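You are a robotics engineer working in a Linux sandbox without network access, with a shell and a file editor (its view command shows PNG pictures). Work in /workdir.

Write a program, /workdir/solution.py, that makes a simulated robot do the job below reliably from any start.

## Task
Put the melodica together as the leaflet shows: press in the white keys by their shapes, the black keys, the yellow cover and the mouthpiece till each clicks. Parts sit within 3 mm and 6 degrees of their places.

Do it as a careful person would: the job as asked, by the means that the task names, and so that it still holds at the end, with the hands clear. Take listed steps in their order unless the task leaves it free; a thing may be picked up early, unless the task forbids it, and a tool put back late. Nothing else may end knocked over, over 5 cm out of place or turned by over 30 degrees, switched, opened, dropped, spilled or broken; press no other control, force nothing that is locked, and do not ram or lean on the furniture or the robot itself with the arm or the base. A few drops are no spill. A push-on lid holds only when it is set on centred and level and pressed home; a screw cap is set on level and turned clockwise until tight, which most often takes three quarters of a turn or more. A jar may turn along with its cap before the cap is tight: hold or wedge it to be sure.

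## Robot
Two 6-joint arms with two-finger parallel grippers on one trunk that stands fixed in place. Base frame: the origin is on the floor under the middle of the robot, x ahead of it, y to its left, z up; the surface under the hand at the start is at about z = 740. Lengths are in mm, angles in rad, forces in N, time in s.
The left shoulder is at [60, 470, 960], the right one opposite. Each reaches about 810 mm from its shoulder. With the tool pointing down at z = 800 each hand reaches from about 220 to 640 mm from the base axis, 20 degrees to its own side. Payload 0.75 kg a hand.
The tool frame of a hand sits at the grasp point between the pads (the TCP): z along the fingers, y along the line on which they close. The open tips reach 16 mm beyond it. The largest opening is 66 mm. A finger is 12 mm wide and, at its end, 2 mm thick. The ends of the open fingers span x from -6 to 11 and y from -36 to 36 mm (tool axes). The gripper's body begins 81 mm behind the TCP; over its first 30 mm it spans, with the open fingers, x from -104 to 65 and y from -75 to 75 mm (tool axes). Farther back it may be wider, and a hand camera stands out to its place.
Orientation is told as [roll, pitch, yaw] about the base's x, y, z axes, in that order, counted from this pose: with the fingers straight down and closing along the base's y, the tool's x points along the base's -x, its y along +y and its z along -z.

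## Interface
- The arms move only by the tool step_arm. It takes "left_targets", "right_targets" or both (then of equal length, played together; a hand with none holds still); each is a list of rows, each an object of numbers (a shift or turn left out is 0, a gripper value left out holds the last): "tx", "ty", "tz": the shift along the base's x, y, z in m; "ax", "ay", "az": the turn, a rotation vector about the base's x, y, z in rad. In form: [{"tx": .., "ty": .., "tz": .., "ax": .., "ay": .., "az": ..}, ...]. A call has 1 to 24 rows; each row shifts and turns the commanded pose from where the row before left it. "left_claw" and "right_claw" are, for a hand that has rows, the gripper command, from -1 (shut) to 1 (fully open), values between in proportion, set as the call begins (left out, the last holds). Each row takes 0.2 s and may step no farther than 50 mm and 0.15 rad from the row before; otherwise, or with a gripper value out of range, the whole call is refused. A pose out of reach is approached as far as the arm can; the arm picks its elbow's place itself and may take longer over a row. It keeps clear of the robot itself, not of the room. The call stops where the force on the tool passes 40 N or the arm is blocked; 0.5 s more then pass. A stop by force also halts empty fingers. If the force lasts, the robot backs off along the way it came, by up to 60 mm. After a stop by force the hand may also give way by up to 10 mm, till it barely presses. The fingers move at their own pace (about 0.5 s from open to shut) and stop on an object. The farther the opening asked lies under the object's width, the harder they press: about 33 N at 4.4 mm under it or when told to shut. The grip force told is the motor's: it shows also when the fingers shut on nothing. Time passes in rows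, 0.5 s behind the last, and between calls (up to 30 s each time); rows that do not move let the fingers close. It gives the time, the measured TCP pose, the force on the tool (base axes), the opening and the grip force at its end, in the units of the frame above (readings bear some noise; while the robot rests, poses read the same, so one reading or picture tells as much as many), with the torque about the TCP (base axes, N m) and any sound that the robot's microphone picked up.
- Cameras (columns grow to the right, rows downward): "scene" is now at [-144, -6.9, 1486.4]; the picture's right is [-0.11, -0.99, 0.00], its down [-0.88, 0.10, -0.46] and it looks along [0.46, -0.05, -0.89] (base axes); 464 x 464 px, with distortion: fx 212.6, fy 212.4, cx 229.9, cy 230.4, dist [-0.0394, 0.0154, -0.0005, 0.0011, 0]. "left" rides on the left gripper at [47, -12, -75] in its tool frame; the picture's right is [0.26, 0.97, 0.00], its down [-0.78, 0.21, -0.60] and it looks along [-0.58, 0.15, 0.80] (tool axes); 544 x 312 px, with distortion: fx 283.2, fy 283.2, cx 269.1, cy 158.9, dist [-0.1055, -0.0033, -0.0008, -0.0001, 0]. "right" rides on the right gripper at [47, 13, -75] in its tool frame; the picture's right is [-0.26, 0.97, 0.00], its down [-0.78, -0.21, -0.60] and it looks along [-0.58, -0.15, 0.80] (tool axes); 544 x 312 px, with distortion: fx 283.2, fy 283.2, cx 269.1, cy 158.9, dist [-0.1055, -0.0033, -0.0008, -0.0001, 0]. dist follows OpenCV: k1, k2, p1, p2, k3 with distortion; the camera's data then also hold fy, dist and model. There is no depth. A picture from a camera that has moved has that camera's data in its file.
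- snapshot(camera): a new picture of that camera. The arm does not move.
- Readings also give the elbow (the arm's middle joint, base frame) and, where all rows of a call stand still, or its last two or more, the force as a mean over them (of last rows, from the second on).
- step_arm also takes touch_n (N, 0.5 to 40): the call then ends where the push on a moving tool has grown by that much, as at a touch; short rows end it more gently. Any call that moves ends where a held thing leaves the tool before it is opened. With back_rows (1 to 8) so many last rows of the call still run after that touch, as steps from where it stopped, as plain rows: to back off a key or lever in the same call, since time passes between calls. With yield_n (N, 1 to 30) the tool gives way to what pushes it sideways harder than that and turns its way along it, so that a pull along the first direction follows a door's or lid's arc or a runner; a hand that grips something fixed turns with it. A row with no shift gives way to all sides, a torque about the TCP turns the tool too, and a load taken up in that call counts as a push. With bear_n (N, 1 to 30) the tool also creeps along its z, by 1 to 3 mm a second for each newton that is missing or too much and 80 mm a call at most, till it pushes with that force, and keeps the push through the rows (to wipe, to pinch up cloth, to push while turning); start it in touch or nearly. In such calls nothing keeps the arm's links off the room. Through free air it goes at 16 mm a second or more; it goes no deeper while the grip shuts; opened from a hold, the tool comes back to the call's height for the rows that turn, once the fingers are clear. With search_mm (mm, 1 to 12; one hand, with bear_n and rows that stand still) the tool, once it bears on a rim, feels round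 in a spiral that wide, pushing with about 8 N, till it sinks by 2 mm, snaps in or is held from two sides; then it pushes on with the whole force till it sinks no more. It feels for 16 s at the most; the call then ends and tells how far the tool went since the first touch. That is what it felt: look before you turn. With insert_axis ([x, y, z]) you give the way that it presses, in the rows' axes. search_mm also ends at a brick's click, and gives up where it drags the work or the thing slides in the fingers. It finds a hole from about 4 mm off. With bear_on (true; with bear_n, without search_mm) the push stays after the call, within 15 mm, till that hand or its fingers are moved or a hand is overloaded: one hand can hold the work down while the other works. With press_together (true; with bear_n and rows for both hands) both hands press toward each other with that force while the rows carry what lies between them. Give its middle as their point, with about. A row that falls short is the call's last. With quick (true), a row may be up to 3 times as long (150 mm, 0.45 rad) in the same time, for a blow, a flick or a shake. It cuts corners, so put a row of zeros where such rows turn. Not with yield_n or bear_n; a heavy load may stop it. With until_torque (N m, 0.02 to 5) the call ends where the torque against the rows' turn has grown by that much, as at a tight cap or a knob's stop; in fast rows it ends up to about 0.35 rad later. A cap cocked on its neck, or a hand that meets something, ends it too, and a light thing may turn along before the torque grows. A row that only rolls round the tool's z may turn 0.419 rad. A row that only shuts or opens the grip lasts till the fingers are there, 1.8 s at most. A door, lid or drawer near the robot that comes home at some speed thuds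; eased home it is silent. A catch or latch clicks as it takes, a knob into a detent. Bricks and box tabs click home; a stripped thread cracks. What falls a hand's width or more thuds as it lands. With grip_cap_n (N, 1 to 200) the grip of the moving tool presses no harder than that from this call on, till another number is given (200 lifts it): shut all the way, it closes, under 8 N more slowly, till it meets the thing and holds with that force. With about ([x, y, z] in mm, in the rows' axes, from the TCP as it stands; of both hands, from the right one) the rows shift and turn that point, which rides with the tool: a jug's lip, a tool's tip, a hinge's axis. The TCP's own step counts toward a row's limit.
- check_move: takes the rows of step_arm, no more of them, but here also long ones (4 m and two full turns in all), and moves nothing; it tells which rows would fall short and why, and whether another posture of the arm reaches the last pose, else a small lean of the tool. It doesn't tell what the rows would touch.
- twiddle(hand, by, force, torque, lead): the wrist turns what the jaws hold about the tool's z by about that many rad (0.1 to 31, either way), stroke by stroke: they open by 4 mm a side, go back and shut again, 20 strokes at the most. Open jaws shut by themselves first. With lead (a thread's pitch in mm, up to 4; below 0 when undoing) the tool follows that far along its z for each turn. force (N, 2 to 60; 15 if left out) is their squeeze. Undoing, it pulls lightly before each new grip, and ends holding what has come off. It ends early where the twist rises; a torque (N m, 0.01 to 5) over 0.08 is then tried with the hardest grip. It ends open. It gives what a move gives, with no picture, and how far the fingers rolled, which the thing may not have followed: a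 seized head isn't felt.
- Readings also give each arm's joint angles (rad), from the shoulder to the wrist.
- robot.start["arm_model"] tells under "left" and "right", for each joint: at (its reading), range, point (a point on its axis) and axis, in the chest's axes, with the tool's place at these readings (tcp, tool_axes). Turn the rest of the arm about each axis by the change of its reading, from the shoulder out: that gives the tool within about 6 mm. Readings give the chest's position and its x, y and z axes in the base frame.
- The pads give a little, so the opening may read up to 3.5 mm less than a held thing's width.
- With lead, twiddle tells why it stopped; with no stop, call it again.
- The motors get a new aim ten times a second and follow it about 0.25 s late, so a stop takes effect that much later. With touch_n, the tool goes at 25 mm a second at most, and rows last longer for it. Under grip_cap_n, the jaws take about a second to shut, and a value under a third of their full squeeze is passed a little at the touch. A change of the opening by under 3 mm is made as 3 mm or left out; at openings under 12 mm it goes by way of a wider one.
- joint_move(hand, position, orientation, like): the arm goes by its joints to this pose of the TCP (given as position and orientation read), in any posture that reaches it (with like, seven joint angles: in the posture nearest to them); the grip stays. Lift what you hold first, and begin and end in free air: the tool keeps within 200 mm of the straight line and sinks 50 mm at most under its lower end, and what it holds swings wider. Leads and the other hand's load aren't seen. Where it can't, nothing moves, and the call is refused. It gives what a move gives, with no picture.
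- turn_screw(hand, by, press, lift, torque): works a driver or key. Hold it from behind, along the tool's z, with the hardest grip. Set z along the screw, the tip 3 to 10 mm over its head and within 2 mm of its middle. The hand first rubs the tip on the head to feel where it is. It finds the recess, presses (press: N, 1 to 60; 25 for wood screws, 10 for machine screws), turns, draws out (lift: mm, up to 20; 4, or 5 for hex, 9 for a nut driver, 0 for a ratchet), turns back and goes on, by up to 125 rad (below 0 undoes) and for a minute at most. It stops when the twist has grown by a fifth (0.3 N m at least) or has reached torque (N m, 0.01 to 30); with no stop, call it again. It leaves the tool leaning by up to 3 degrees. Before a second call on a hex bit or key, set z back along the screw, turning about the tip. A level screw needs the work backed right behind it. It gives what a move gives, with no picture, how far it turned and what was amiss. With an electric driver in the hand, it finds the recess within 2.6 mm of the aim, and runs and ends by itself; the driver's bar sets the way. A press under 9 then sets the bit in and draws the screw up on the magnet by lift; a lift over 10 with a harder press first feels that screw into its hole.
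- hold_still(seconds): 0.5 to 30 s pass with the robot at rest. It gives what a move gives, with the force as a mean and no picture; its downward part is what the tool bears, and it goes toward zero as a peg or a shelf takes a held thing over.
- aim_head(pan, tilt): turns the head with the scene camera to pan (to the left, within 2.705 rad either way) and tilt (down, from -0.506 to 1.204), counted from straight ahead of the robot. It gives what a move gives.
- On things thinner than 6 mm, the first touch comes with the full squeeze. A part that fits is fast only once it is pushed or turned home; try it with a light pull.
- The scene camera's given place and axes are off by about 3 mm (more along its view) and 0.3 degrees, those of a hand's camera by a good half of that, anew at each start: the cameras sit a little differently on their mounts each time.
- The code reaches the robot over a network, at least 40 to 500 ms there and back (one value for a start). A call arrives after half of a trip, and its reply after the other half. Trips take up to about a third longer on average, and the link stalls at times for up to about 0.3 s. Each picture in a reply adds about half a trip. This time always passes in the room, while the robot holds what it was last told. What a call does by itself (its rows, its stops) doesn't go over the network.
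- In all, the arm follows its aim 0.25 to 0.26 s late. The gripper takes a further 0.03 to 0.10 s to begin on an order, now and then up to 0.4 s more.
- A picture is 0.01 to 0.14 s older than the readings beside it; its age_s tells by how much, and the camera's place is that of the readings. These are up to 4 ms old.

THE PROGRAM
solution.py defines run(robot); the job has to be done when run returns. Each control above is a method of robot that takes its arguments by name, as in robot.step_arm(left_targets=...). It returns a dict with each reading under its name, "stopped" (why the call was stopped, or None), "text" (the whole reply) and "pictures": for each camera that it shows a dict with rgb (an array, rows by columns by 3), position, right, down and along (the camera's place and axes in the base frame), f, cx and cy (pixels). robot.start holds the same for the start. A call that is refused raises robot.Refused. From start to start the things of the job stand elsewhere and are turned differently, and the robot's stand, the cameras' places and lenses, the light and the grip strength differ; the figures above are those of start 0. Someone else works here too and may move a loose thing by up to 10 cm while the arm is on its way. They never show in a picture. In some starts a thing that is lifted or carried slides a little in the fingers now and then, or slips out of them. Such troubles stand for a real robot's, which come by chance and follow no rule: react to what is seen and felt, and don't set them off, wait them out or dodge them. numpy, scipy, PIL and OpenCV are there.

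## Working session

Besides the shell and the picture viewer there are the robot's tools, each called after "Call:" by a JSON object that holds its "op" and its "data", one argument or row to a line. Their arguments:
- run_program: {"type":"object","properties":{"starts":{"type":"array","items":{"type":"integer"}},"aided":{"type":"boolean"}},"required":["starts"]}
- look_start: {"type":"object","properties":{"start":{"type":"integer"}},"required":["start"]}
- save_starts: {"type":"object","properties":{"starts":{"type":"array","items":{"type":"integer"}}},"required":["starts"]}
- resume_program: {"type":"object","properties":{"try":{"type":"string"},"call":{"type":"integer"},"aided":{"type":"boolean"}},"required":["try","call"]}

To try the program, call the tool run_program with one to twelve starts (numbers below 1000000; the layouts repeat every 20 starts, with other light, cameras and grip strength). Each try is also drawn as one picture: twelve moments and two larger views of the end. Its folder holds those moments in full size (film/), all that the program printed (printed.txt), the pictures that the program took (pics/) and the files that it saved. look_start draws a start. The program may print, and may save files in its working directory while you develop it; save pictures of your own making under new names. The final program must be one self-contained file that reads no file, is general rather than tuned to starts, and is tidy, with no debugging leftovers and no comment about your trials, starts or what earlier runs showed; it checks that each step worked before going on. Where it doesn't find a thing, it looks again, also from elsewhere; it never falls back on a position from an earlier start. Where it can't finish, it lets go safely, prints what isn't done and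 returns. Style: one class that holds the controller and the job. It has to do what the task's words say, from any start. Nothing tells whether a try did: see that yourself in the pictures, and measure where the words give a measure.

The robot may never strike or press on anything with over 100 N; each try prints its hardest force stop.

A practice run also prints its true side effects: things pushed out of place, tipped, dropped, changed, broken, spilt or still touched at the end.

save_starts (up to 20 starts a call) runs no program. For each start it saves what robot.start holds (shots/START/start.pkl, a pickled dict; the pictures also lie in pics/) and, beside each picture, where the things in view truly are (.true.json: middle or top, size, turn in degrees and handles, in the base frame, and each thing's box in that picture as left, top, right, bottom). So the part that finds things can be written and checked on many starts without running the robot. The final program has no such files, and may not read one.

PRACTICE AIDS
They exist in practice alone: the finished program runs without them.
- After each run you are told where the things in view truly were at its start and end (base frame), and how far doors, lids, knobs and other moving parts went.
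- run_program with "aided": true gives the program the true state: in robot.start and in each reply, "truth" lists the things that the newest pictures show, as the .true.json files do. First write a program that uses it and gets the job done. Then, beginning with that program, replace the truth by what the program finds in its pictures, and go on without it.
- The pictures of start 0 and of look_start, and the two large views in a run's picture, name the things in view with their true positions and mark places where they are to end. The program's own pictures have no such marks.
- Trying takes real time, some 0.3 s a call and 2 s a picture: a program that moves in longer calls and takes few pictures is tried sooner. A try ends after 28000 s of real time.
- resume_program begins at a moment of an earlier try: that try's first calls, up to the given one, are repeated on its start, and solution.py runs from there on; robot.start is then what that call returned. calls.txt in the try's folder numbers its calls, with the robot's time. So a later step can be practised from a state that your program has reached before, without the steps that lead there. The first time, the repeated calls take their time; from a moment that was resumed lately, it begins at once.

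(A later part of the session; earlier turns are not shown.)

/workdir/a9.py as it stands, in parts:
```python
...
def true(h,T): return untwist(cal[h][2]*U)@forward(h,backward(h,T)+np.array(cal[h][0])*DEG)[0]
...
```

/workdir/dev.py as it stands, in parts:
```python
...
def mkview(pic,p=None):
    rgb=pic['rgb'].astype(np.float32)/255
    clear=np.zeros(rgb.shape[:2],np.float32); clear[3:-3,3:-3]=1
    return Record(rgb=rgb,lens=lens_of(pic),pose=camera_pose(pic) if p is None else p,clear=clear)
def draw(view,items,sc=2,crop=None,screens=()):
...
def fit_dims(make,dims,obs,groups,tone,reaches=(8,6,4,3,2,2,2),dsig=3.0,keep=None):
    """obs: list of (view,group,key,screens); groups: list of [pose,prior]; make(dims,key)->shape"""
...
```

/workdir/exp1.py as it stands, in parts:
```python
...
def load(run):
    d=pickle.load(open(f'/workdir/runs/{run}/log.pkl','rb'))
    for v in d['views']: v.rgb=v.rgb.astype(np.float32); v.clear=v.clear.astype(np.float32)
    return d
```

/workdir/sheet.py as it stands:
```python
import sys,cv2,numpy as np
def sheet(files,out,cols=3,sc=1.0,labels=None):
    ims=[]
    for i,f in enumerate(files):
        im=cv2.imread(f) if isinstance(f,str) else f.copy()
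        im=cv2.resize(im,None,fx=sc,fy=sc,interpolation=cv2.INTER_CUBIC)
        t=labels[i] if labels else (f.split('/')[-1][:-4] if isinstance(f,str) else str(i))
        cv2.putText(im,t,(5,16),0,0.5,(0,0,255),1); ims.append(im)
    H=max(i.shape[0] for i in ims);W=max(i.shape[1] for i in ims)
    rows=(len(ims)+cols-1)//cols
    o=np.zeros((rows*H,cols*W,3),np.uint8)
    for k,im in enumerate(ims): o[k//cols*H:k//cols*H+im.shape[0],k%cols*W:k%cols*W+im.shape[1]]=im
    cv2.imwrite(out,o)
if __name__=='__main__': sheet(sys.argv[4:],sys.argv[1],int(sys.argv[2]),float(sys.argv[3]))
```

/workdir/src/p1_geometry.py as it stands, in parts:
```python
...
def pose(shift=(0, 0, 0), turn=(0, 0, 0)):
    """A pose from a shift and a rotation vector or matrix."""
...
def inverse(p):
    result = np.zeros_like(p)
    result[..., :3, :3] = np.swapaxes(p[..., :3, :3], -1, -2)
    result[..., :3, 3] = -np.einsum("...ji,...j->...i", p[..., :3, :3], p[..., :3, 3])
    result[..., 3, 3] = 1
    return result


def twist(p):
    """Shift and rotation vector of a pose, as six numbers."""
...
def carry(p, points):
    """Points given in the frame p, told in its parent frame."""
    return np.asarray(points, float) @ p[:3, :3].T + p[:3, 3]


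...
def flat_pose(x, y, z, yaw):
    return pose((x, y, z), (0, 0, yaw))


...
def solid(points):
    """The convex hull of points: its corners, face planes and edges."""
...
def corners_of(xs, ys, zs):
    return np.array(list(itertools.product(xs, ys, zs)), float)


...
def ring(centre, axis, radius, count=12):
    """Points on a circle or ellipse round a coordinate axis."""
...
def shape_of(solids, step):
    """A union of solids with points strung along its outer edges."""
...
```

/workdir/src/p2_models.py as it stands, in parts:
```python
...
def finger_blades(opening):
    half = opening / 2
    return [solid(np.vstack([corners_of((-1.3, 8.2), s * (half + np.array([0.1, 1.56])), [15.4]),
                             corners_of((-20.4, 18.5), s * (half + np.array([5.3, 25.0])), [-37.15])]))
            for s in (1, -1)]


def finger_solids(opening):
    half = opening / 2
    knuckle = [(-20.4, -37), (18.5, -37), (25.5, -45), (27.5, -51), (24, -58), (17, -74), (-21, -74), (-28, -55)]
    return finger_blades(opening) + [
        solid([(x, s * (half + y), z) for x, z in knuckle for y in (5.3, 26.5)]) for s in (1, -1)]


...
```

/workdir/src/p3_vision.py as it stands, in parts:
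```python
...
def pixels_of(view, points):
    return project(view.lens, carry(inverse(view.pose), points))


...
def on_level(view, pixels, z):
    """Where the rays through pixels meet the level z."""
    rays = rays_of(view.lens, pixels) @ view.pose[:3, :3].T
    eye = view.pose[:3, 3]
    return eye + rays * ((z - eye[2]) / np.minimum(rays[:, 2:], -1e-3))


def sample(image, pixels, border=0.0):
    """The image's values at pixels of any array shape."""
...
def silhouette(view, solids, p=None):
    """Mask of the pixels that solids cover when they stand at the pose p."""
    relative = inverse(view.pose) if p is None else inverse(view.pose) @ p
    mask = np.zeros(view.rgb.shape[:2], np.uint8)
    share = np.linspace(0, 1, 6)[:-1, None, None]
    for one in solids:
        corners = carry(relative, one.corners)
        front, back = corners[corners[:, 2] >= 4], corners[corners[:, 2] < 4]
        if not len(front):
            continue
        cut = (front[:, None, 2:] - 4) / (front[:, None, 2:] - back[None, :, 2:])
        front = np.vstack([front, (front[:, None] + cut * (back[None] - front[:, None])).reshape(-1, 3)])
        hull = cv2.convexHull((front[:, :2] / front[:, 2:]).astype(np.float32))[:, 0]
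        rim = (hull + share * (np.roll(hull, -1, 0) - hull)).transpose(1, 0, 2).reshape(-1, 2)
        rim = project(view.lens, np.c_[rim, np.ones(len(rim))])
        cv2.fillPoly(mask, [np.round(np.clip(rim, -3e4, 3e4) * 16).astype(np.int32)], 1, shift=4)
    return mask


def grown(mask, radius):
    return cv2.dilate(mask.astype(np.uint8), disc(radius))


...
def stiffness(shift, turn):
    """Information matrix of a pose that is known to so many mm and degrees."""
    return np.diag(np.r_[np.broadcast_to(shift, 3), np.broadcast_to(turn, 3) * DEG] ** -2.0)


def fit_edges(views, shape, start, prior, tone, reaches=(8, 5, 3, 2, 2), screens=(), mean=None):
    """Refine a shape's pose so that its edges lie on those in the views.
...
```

View /workdir/v/b2.png

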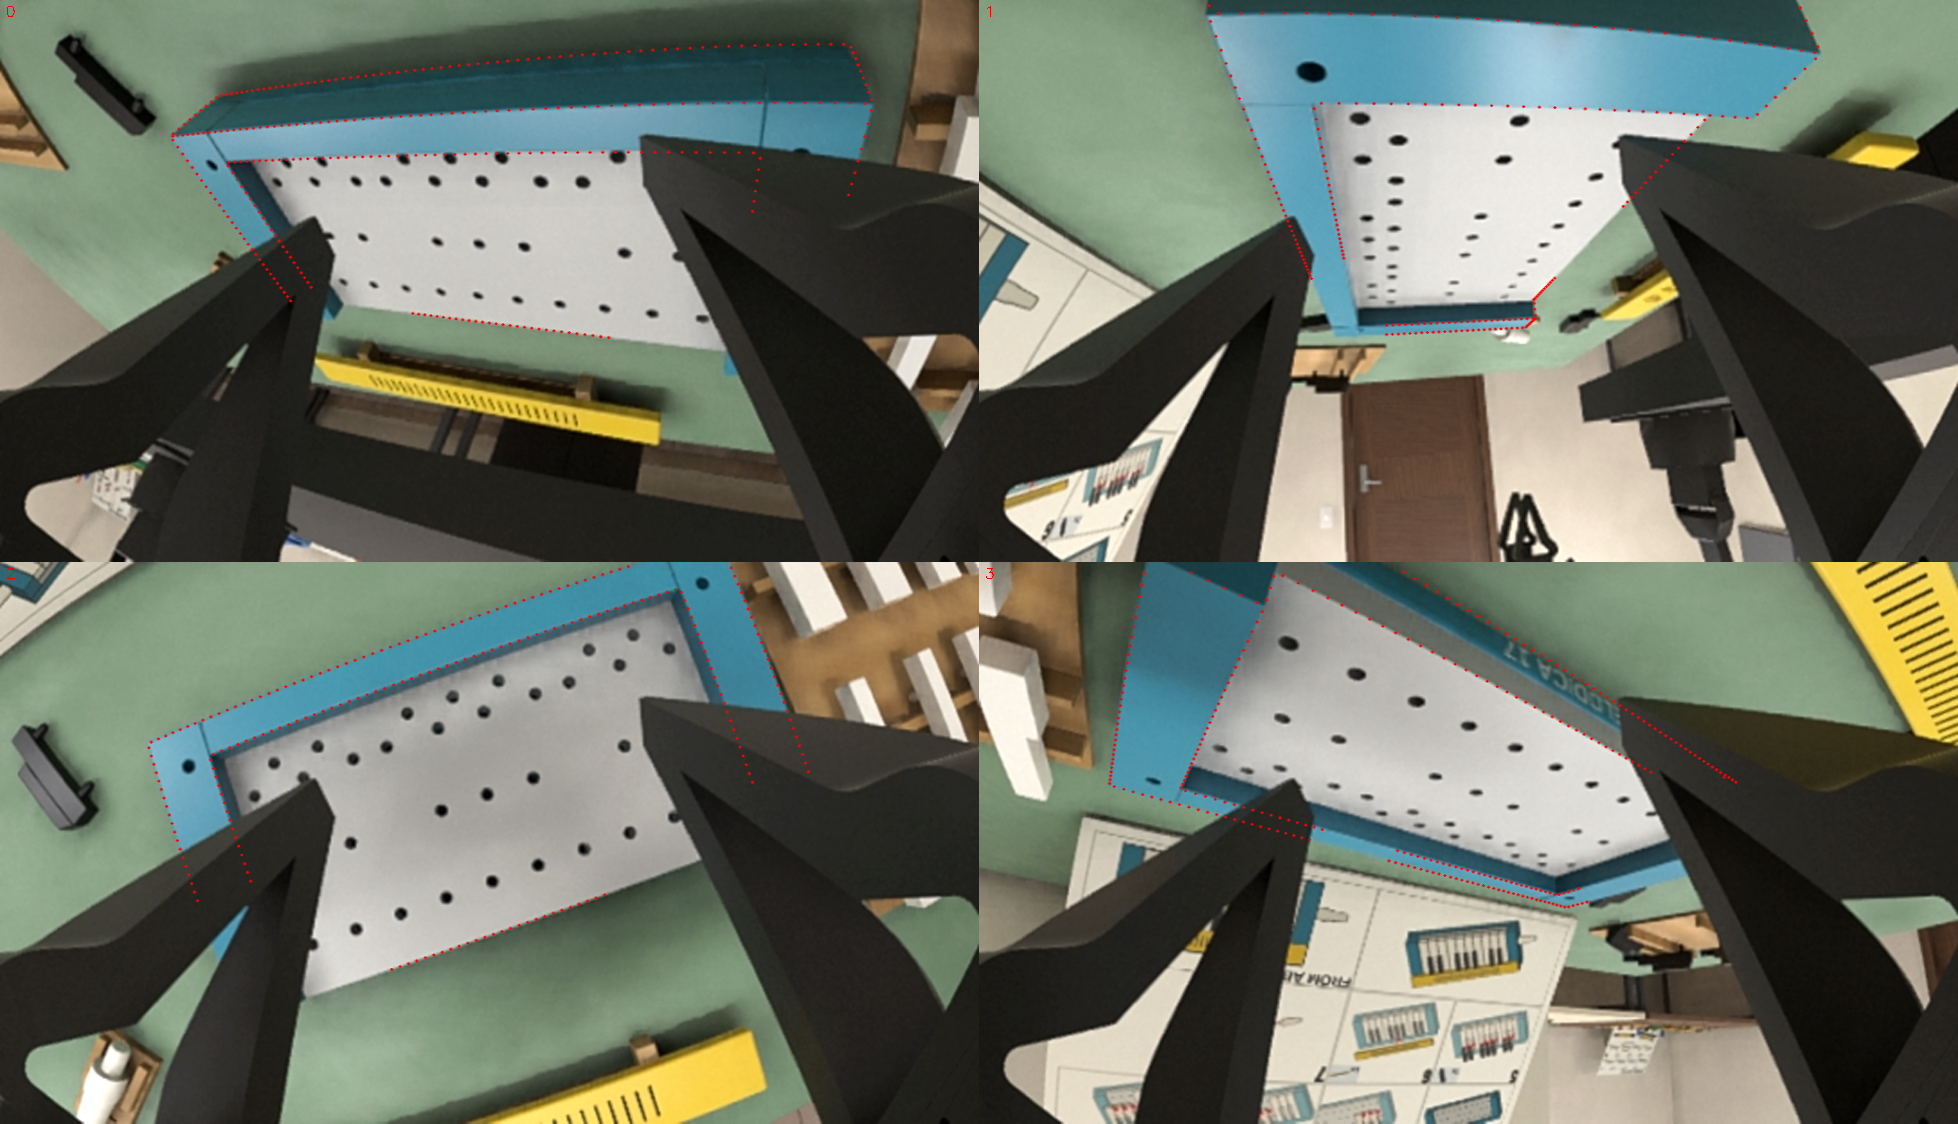

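```bash
cd /workdir && cat > b3.py <<'E'
from exp1 import *
d=load('006_start0'); V=d['views']; body=d['body']
tr=[t for t in json.load(open(glob.glob('shots/0/pics/*scene*.true.json')[0]))['things'] if 'white' in t['name']]
for t in tr: print(t)
def mk(D,key):
    w=D['w']; t={'L':(-w,D['t']),'R':(-D['t'],w),'M':(-D['m'],D['m'])}[key]
    S=[box((-w,w),(-D['l'],D['hy']),(12-D['h'],12)),box(t,(D['hy'],D['l']),(12-D['h'],12))]
    for x,y in ((0,D['p1']),(TAIL_X[key],D['p2'])):
        S.append(solid(np.vstack([ring((x,y,12-D['h']),2,D['r']),ring((x,y,-6.5),2,D['r']),ring((x,y,D['pz']),2,1)])))
    return shape_of(S,1.5)
D=dict(w=10,t=4.5,m=4.5,l=56,hy=-12,h=12,p1=-36,p2=36,r=2.2,pz=-9)
sh={k:mk(D,k) for k in 'LMR'}
obs=[];G=[];ims=[]
for t in tr:
    c=np.array(t['centre']); 
    vs=[v for v in V[1:] if norm(v.pose[:3,3]-c)<260]
    best=None
    for k in 'LMR':
        for fl in (0,np.pi):
            p=flat_pose(c[0],c[1],t['foot_top_z'][1]-12,t['yaw']*DEG+fl)
            if t['tilt']>90: p=flat_pose(c[0],c[1],c[2]+1.5,t['yaw']*DEG+fl)@pose(turn=(0,np.pi,0))
            f=fit_edges(vs,sh[k],p,stiffness(3,3),'light',(10,8,5,3,2,2))
            if best is None or f.share>best[0].share: best=f,k
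    print(c,best[1],round(best[0].share,2),len(vs),best[0].pose[:3,3],twist(best[0].pose)[3:]/DEG)
    if best[0].share>.55:
        G.append([best[0].pose,stiffness(3,3)]); obs+=[(v,len(G)-1,best[1]) for v in vs]
D=fit_dims(mk,D,obs,G,'light',(4,3,2,2))
sh={k:mk(D,k) for k in 'LMR'}
sheet([draw(V[i],[(sh[k],G[g][0]) for v,g,k in obs if v is V[i]]) for i in (2,7,10,13)],'v/b2.png',2,.9)
E
time python b3.py
```

```text
{'name': 'white melodica key', 'centre': [348.0, -378.0, 758.0], 'size': [20.0, 112.0, 21.0], 'yaw': -90.0, 'tilt': 0, 'foot_top_z': [748.0, 769.0], 'box': [298, 187, 311, 210]}
{'name': 'white melodica key', 'centre': [348.0, -243.0, 758.0], 'size': [20.0, 112.0, 21.0], 'yaw': -90.0, 'tilt': 0, 'foot_top_z': [748.0, 769.0], 'box': [269, 189, 279, 213]}
{'name': 'white melodica key', 'centre': [488.0, -333.0, 758.0], 'size': [20.0, 112.0, 21.0], 'yaw': -90.0, 'tilt': 0, 'foot_top_z': [748.0, 769.0], 'box': [283, 164, 292, 184]}
{'name': 'white melodica key', 'centre': [373.0, -497.0, 750.0], 'size': [20.0, 112.0, 21.0], 'yaw': 67.0, 'tilt': 0, 'foot_top_z': [740.0, 761.0], 'box': [327, 181, 333, 204]}
{'name': 'white melodica key', 'centre': [348.0, -288.0, 758.0], 'size': [20.0, 112.0, 21.0], 'yaw': -90.0, 'tilt': 0, 'foot_top_z': [748.0, 769.0], 'box': [279, 189, 289, 212]}
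{'name': 'white melodica key', 'centre': [488.0, -378.0, 758.0], 'size': [20.0, 112.0, 21.0], 'yaw': -90.0, 'tilt': 0, 'foot_top_z': [748.0, 769.0], 'box': [292, 163, 302, 184]}
{'name': 'white melodica key', 'centre': [488.0, -243.0, 758.0], 'size': [20.0, 112.0, 21.0], 'yaw': -90.0, 'tilt': 0, 'foot_top_z': [748.0, 769.0], 'box': [263, 165, 272, 186]}
{'name': 'white melodica key', 'centre': [348.0, -333.0, 758.0], 'size': [20.0, 112.0, 21.0], 'yaw': -90.0, 'tilt': 0, 'foot_top_z': [748.0, 769.0], 'box': [288, 188, 300, 211]}
{'name': 'white melodica key', 'centre': [505.0, -489.0, 753.0], 'size': [20.0, 112.0, 21.0], 'yaw': 12.0, 'tilt': 177, 'foot_top_z': [740.0, 767.0], 'box': [306, 166, 329, 175]}
{'name': 'white melodica key', 'centre': [488.0, -288.0, 758.0], 'size': [20.0, 112.0, 21.0], 'yaw': -90.0, 'tilt': 0, 'foot_top_z': [748.0, 769.0], 'box': [273, 164, 282, 185]}
[ 348. -378.  758.] L 0.63 17 [ 349.21 -377.02  757.95] [ -1.5   -0.54 -90.07]
[ 348. -243.  758.] M 0.69 16 [ 348.99 -241.79  757.77] [ -1.36  -1.28 -89.97]
[ 488. -333.  758.] R 0.76 13 [ 489.02 -331.85  758.  ] [  0.98   0.88 -90.12]
[ 373. -497.  750.] L 0.77 11 [ 373.57 -496.08  749.82] [-0.95  1.6  67.19]
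[ 348. -288.  758.] M 0.78 18 [ 349.13 -286.78  757.7 ] [ -0.45  -0.32 -89.89]
[ 488. -378.  758.] M 0.81 13 [ 488.71 -376.47  757.72] [  0.17   1.06 -89.46]
[ 488. -243.  758.] R 0.8 10 [ 489.07 -241.41  757.52] [  0.37   0.74 -89.97]
[ 348. -333.  758.] L 0.76 17 [ 349.43 -331.81  757.62] [  0.01  -0.08 -90.07]
[ 505. -489.  753.] M 0.75 12 [ 505.38 -487.45  755.15] [-176.2   -18.13   -1.66]
[ 488. -288.  758.] R 0.32 11 [ 489.55 -287.11  759.61] [  0.96  -2.04 -90.03]
n 8791 mad 0.211 w=10.15(0.01) t=4.69(0.03) m=4.70(0.01) l=55.86(0.02) hy=-11.17(0.04) h=11.25(0.02) p1=-36.02(0.09) p2=35.86(0.07) r=2.51(0.04) pz=-8.93(0.09)
real	0m13.003s
user	0m13.142s
sys	0m0.220s
```

View /workdir/v/b2.png

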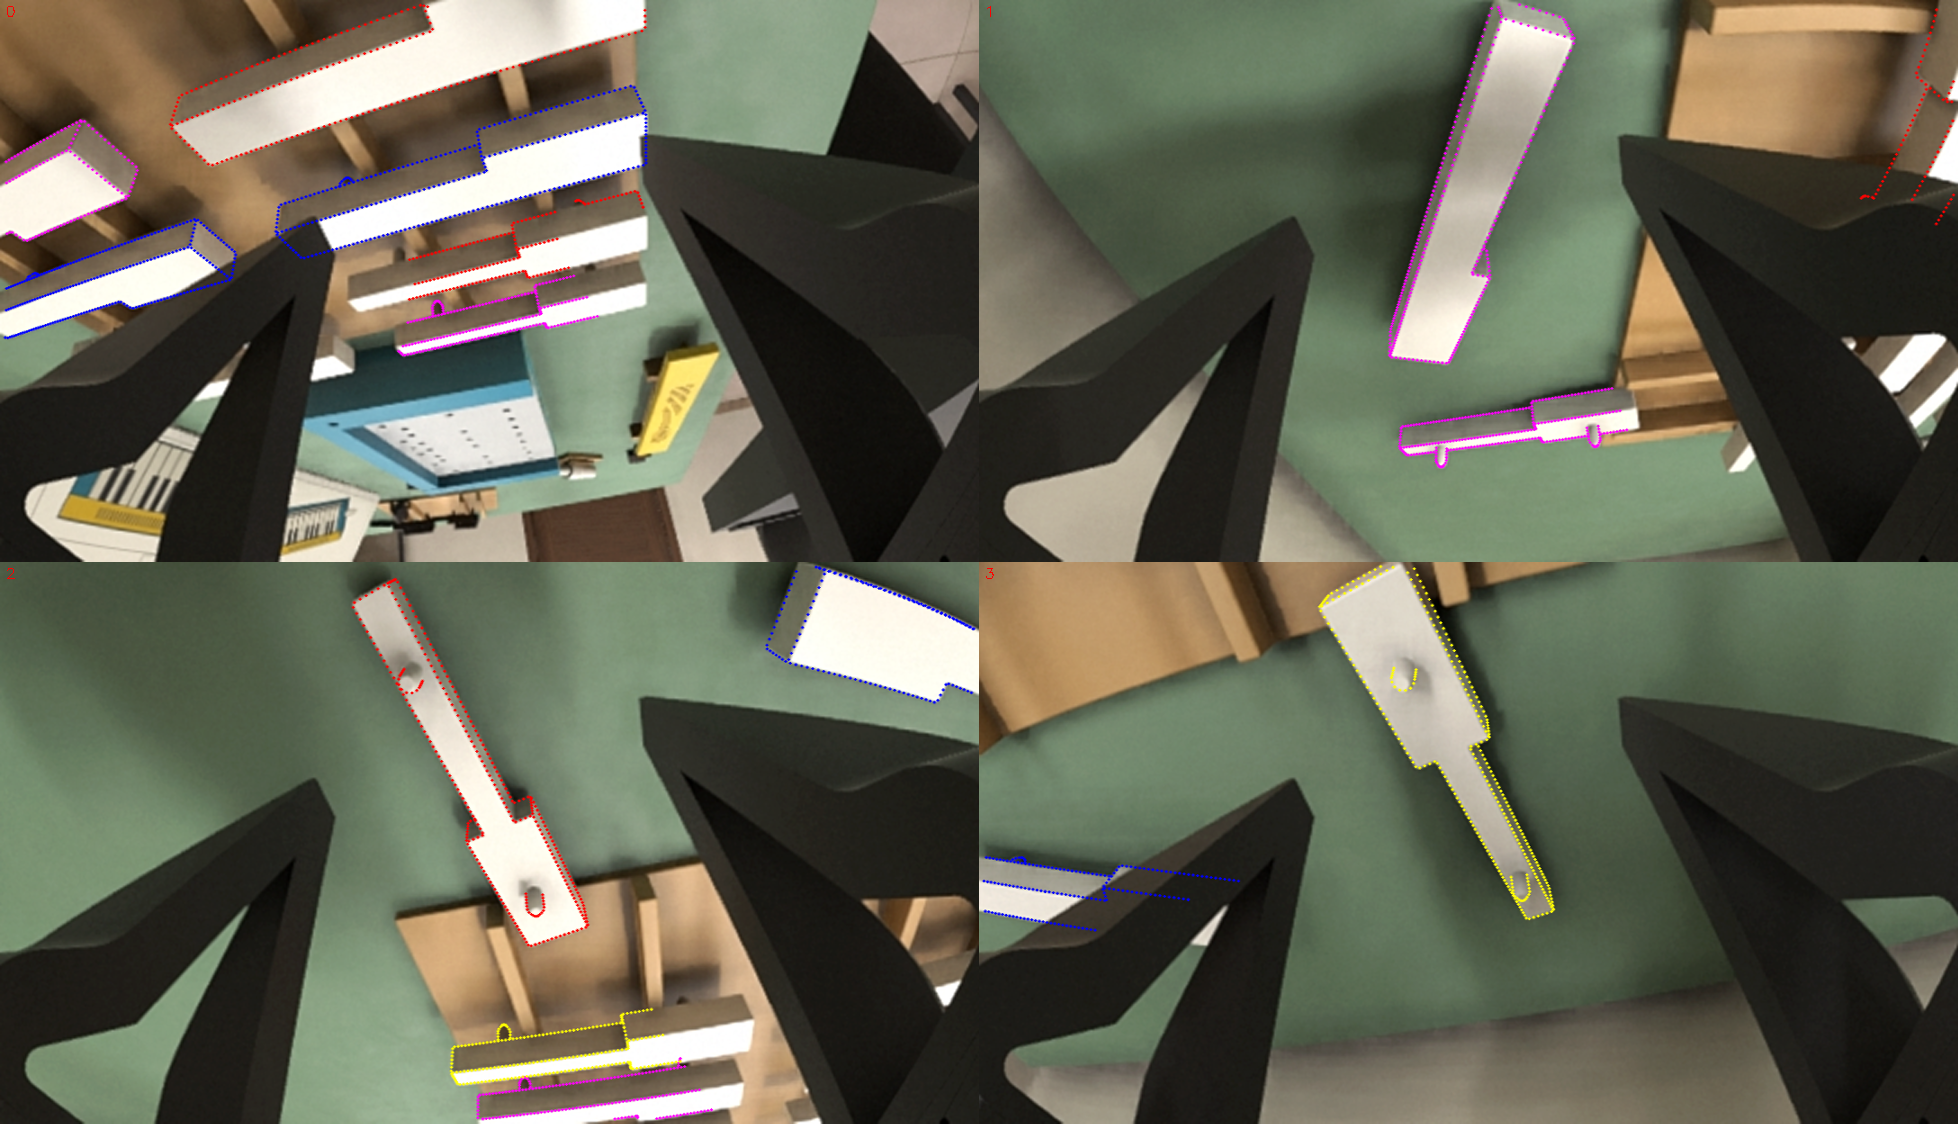

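```bash
cd /workdir && cat runs/006_start0/printed.txt | head; cat > b4.py <<'E'
from exp1 import *
d=load('006_start0'); V=d['views']; body=d['body']
v=V[7]; print(v.opening); a=d['arms']['right']
cl=v.clear.copy(); v.clear=np.ones_like(cl)
s=shape_of(finger_blades(v.opening),1.5)
i1=draw(v,[(s,v.tool),(s,v.pose@inverse(a.told_mount))])
i2=cv2.resize((np.clip(v.rgb*255,0,255)*(.5+.5*cl[...,None])+60*(1-cl[...,None])).astype(np.uint8)[:,:,::-1],None,fx=2,fy=2)
sheet([i1,i2],'v/b2.png',2,.9)
E
python b4.py
```

```text
rms 1.9367789576041685 [424.66 -63.71 740.39] -94.1306670840635
left [283.07 283.07 268.51 157.97] [ 0.17 -2.   -0.26] [-0.03 -0.06 -0.01 -0.85  0.09 -0.1   2.76 -0.21  1.16  0.    0.   -0.01 -0.06  0.02  0.  ] mount [ 0.54 -1.21 -0.28  0.21  0.11 -0.39] nudge [-0.16  0.15  0.71  0.1  -0.14  0.  ]
right [283.42 283.42 268.11 158.44] [ 1.17  1.68 -0.5 ] [-0.05 -0.14  0.01  0.64  0.32 -0.46 -1.95 -0.05 -0.54  0.    0.01  0.01  0.04  0.03  0.  ] mount [ 1.11  0.1  -0.43  0.11 -0.02 -0.08] nudge [ 0.06  0.23  0.41 -0.2  -0.11 -0.  ]
Traceback (most recent call last):
  File "solution.py", line 16, in run
    s.orbit('left','b1',(288,209,745),120,5,770)
65.9
```

View /workdir/v/b2.png

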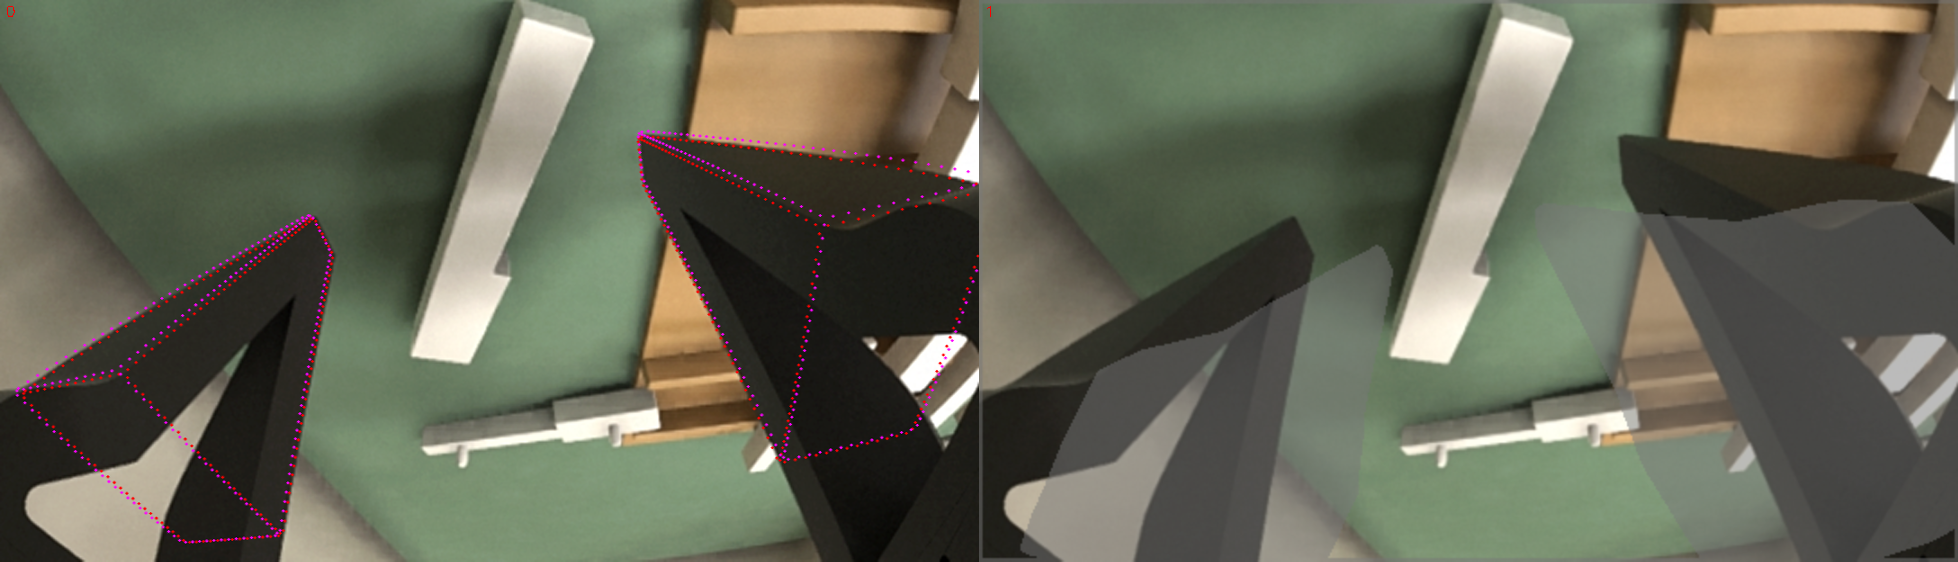

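```bash
cd /workdir && sed -i 's/rim = project(view.lens, np.c_\[rim, np.ones(len(rim))\])/rim = project(view.lens, 10 * np.c_[rim, np.ones(len(rim))])/' src/p3_vision.py && cat > b5.py <<'E'
from dev import *
ims=[]
for s in range(20):
    st=pickle.load(open(f'shots/{s}/start.pkl','rb')); v=mkview(st['pictures']['scene'])
    X,Y=np.mgrid[950:150:-3,750:-750:-3]
    ims.append((np.clip(sample(v.rgb,pixels_of(v,np.stack([X,Y,X*0+745],-1))),0,1)*255).astype(np.uint8)[:,:,::-1])
sheet(ims,'v/b2.png',4,1)
E
python b5.py
```

```text
(no output)
```

View /workdir/v/b2.png

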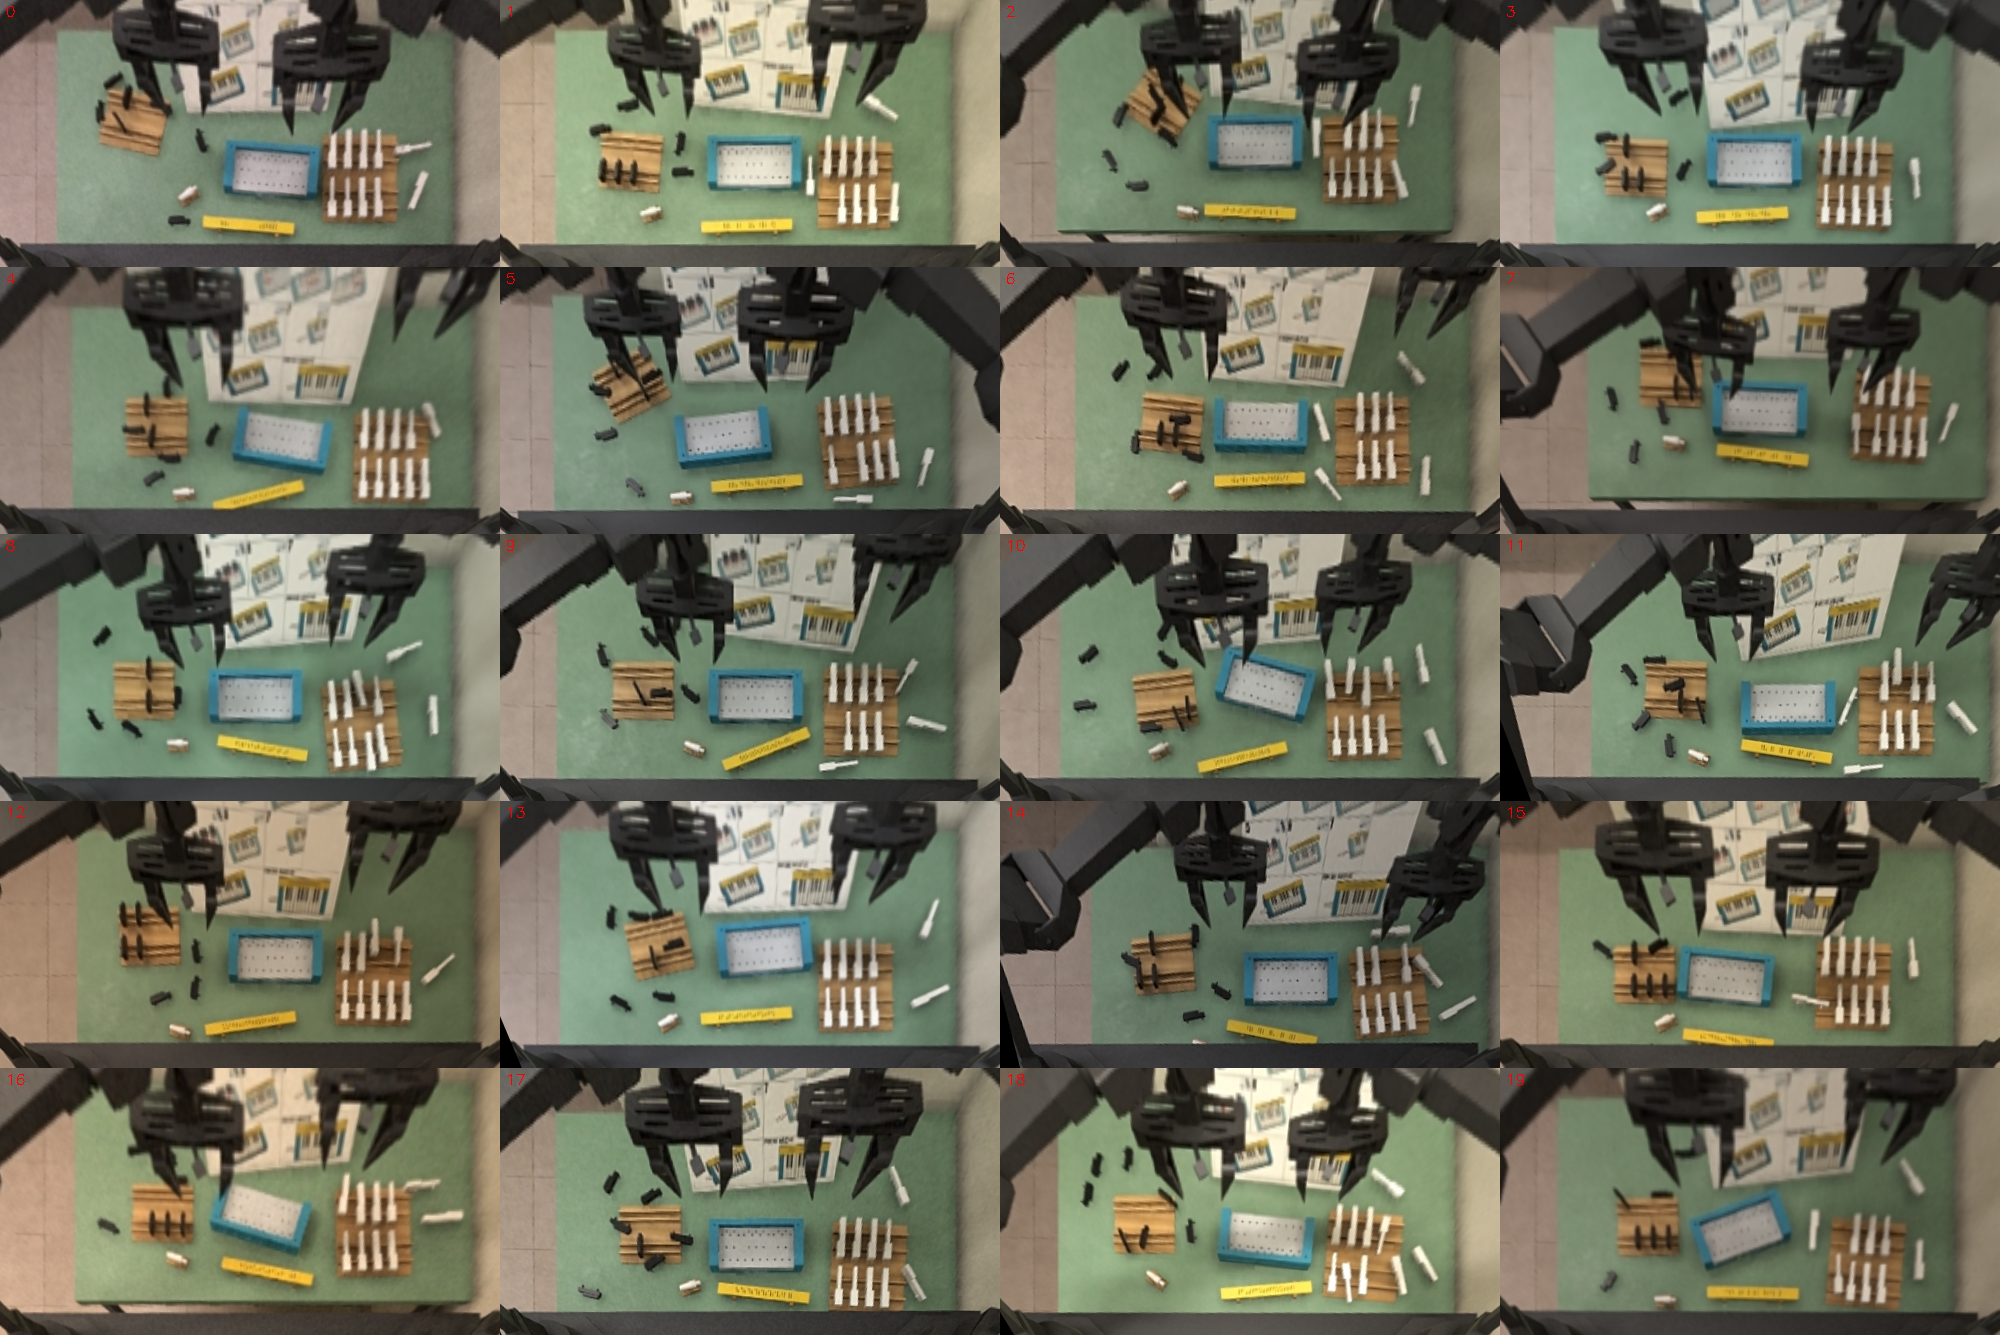

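```bash
cd /workdir && cat > b6.py <<'E'
from exp1 import *
from scipy.optimize import least_squares
d=load('006_start0'); V=d['views']; body=d['body']
u=(np.array([(428,411),(648,392),(390,223),(648,205)])+.5)/2.5-.5
def f(x):
    p=flat_pose(x[0],x[1],740,x[2])@pose(turn=(0,x[3],0))
    return (pixels_of(V[0],carry(p,[[0,x[4]/2,0],[0,-x[4]/2,0],[0,x[4]/2,x[5]],[0,-x[4]/2,x[5]]]))-u).ravel()
r=least_squares(f,[600,0,0,.3,400,300]); print('leaf',r.x,r.fun)
print('plate',on_level(V[0],(np.array([(95,632),(960,550),(1125,878)])+.5)/2.5-.5,833))
print('mat',on_level(V[0],(np.array([(243,342),(805,303),(915,552),(170,625)])+.5)/2.5-.5,740))
def mkc(D,key=None):
    return shape_of([solid(np.vstack([corners_of((-D['l'],D['l']),(-D['w'],D['w']),(-D['h']+1,-1)),corners_of((-D['l']+1,D['l']-1),(-D['w']+1,D['w']-1),(-D['h'],0))]))],3)
G=[[flat_pose(272,2,760,-92*DEG),stiffness(8,(.3,.3,4))]]
vs=[V[i] for i in (2,17,19,20,21,22,23,24,25,27,28,29,30)]
def yel(v):
    w=Record(**vars(v)); y=np.clip((np.minimum(v.rgb[...,0],v.rgb[...,1]*1.2)-v.rgb[...,2]*1.9)/(v.rgb[...,0]+.05),0,.4); w.rgb=np.dstack([y]*3).astype(np.float32); return w
for v in V[1:]: v.clear=(1-grown(silhouette(v,finger_solids(66),v.tool),3)).astype(np.float32)
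D=fit_dims(mkc,dict(l=135,w=17,h=8),[(yel(v),0,0) for v in vs],G,'any',(20,15,10,6,4,3,2,2))
D=fit_dims(mkc,D,[(v,0,0) for v in vs],G,'any',(3,2,2))
print(G[0][0][:3,3],twist(G[0][0])[3:]/DEG)
ims=[draw(V[i],[(mkc(D),G[0][0])]) for i in (22,30)]
def mkr(D,key=None):
    return shape_of([box((-D['l'],D['l']),(-D['w'],D['w']),(0,D['h']))]+[box((D[k]-D['t'],D[k]+D['t']),(-D['w'],D['w']),(D['h'],D['H'])) for k in 'abcd'],3)
G2=[[flat_pose(419,-332,740.4,0),stiffness((5,5,.01),(.01,.01,2))]]
D2=fit_dims(mkr,dict(l=140,w=112,h=4,H=17,t=3,a=-92,b=-48,c=48,d=92),[(V[i],0,0) for i in range(1,17)],G2,'any',(10,8,6,4,3,2,2))
print(G2[0][0][:3,3],twist(G2[0][0])[3:]/DEG)
ims+=[draw(V[i],[(mkr(D2),G2[0][0])]) for i in (3,15)]
pl=shape_of([box((-300,178),(-560,560),(790,833))],8)
ims+=[draw(V[i],[(pl,np.eye(4))]) for i in (22,14)]
sheet(ims,'v/b2.png',2,.8)
E
python b6.py
```

```text
leaf [622.06 -20.18   0.01   0.55 423.25 302.97] [-0.21  0.16 -0.2  -0.12  0.19  0.06  0.16 -0.1 ]
plate [[ 178.13  607.89  833.  ]
 [ 172.85 -599.28  833.  ]
 [-242.59 -597.26  833.  ]]
mat [[ 865.7   584.15  740.  ]
 [ 854.3  -622.45  740.  ]
 [ 222.52 -606.89  740.  ]
 [ 223.44  580.79  740.  ]]
n 1352 mad 0.418 l=134.10(0.20) w=15.90(0.03) h=5.48(0.12)
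n 1391 mad 0.217 l=133.40(0.14) w=15.76(0.02) h=8.35(0.10)
[269.67   1.82 763.1 ] [ -0.14   0.07 -94.24]
n 3909 mad 0.412 l=131.94(0.05) w=109.64(0.03) h=5.00(0.05) H=17.19(0.03) t=2.79(0.02) a=-94.28(0.06) b=-46.23(0.06) c=45.57(0.06) d=93.55(0.07)
[ 419.13 -331.4   740.4 ] [-0.    0.01 -0.03]
```

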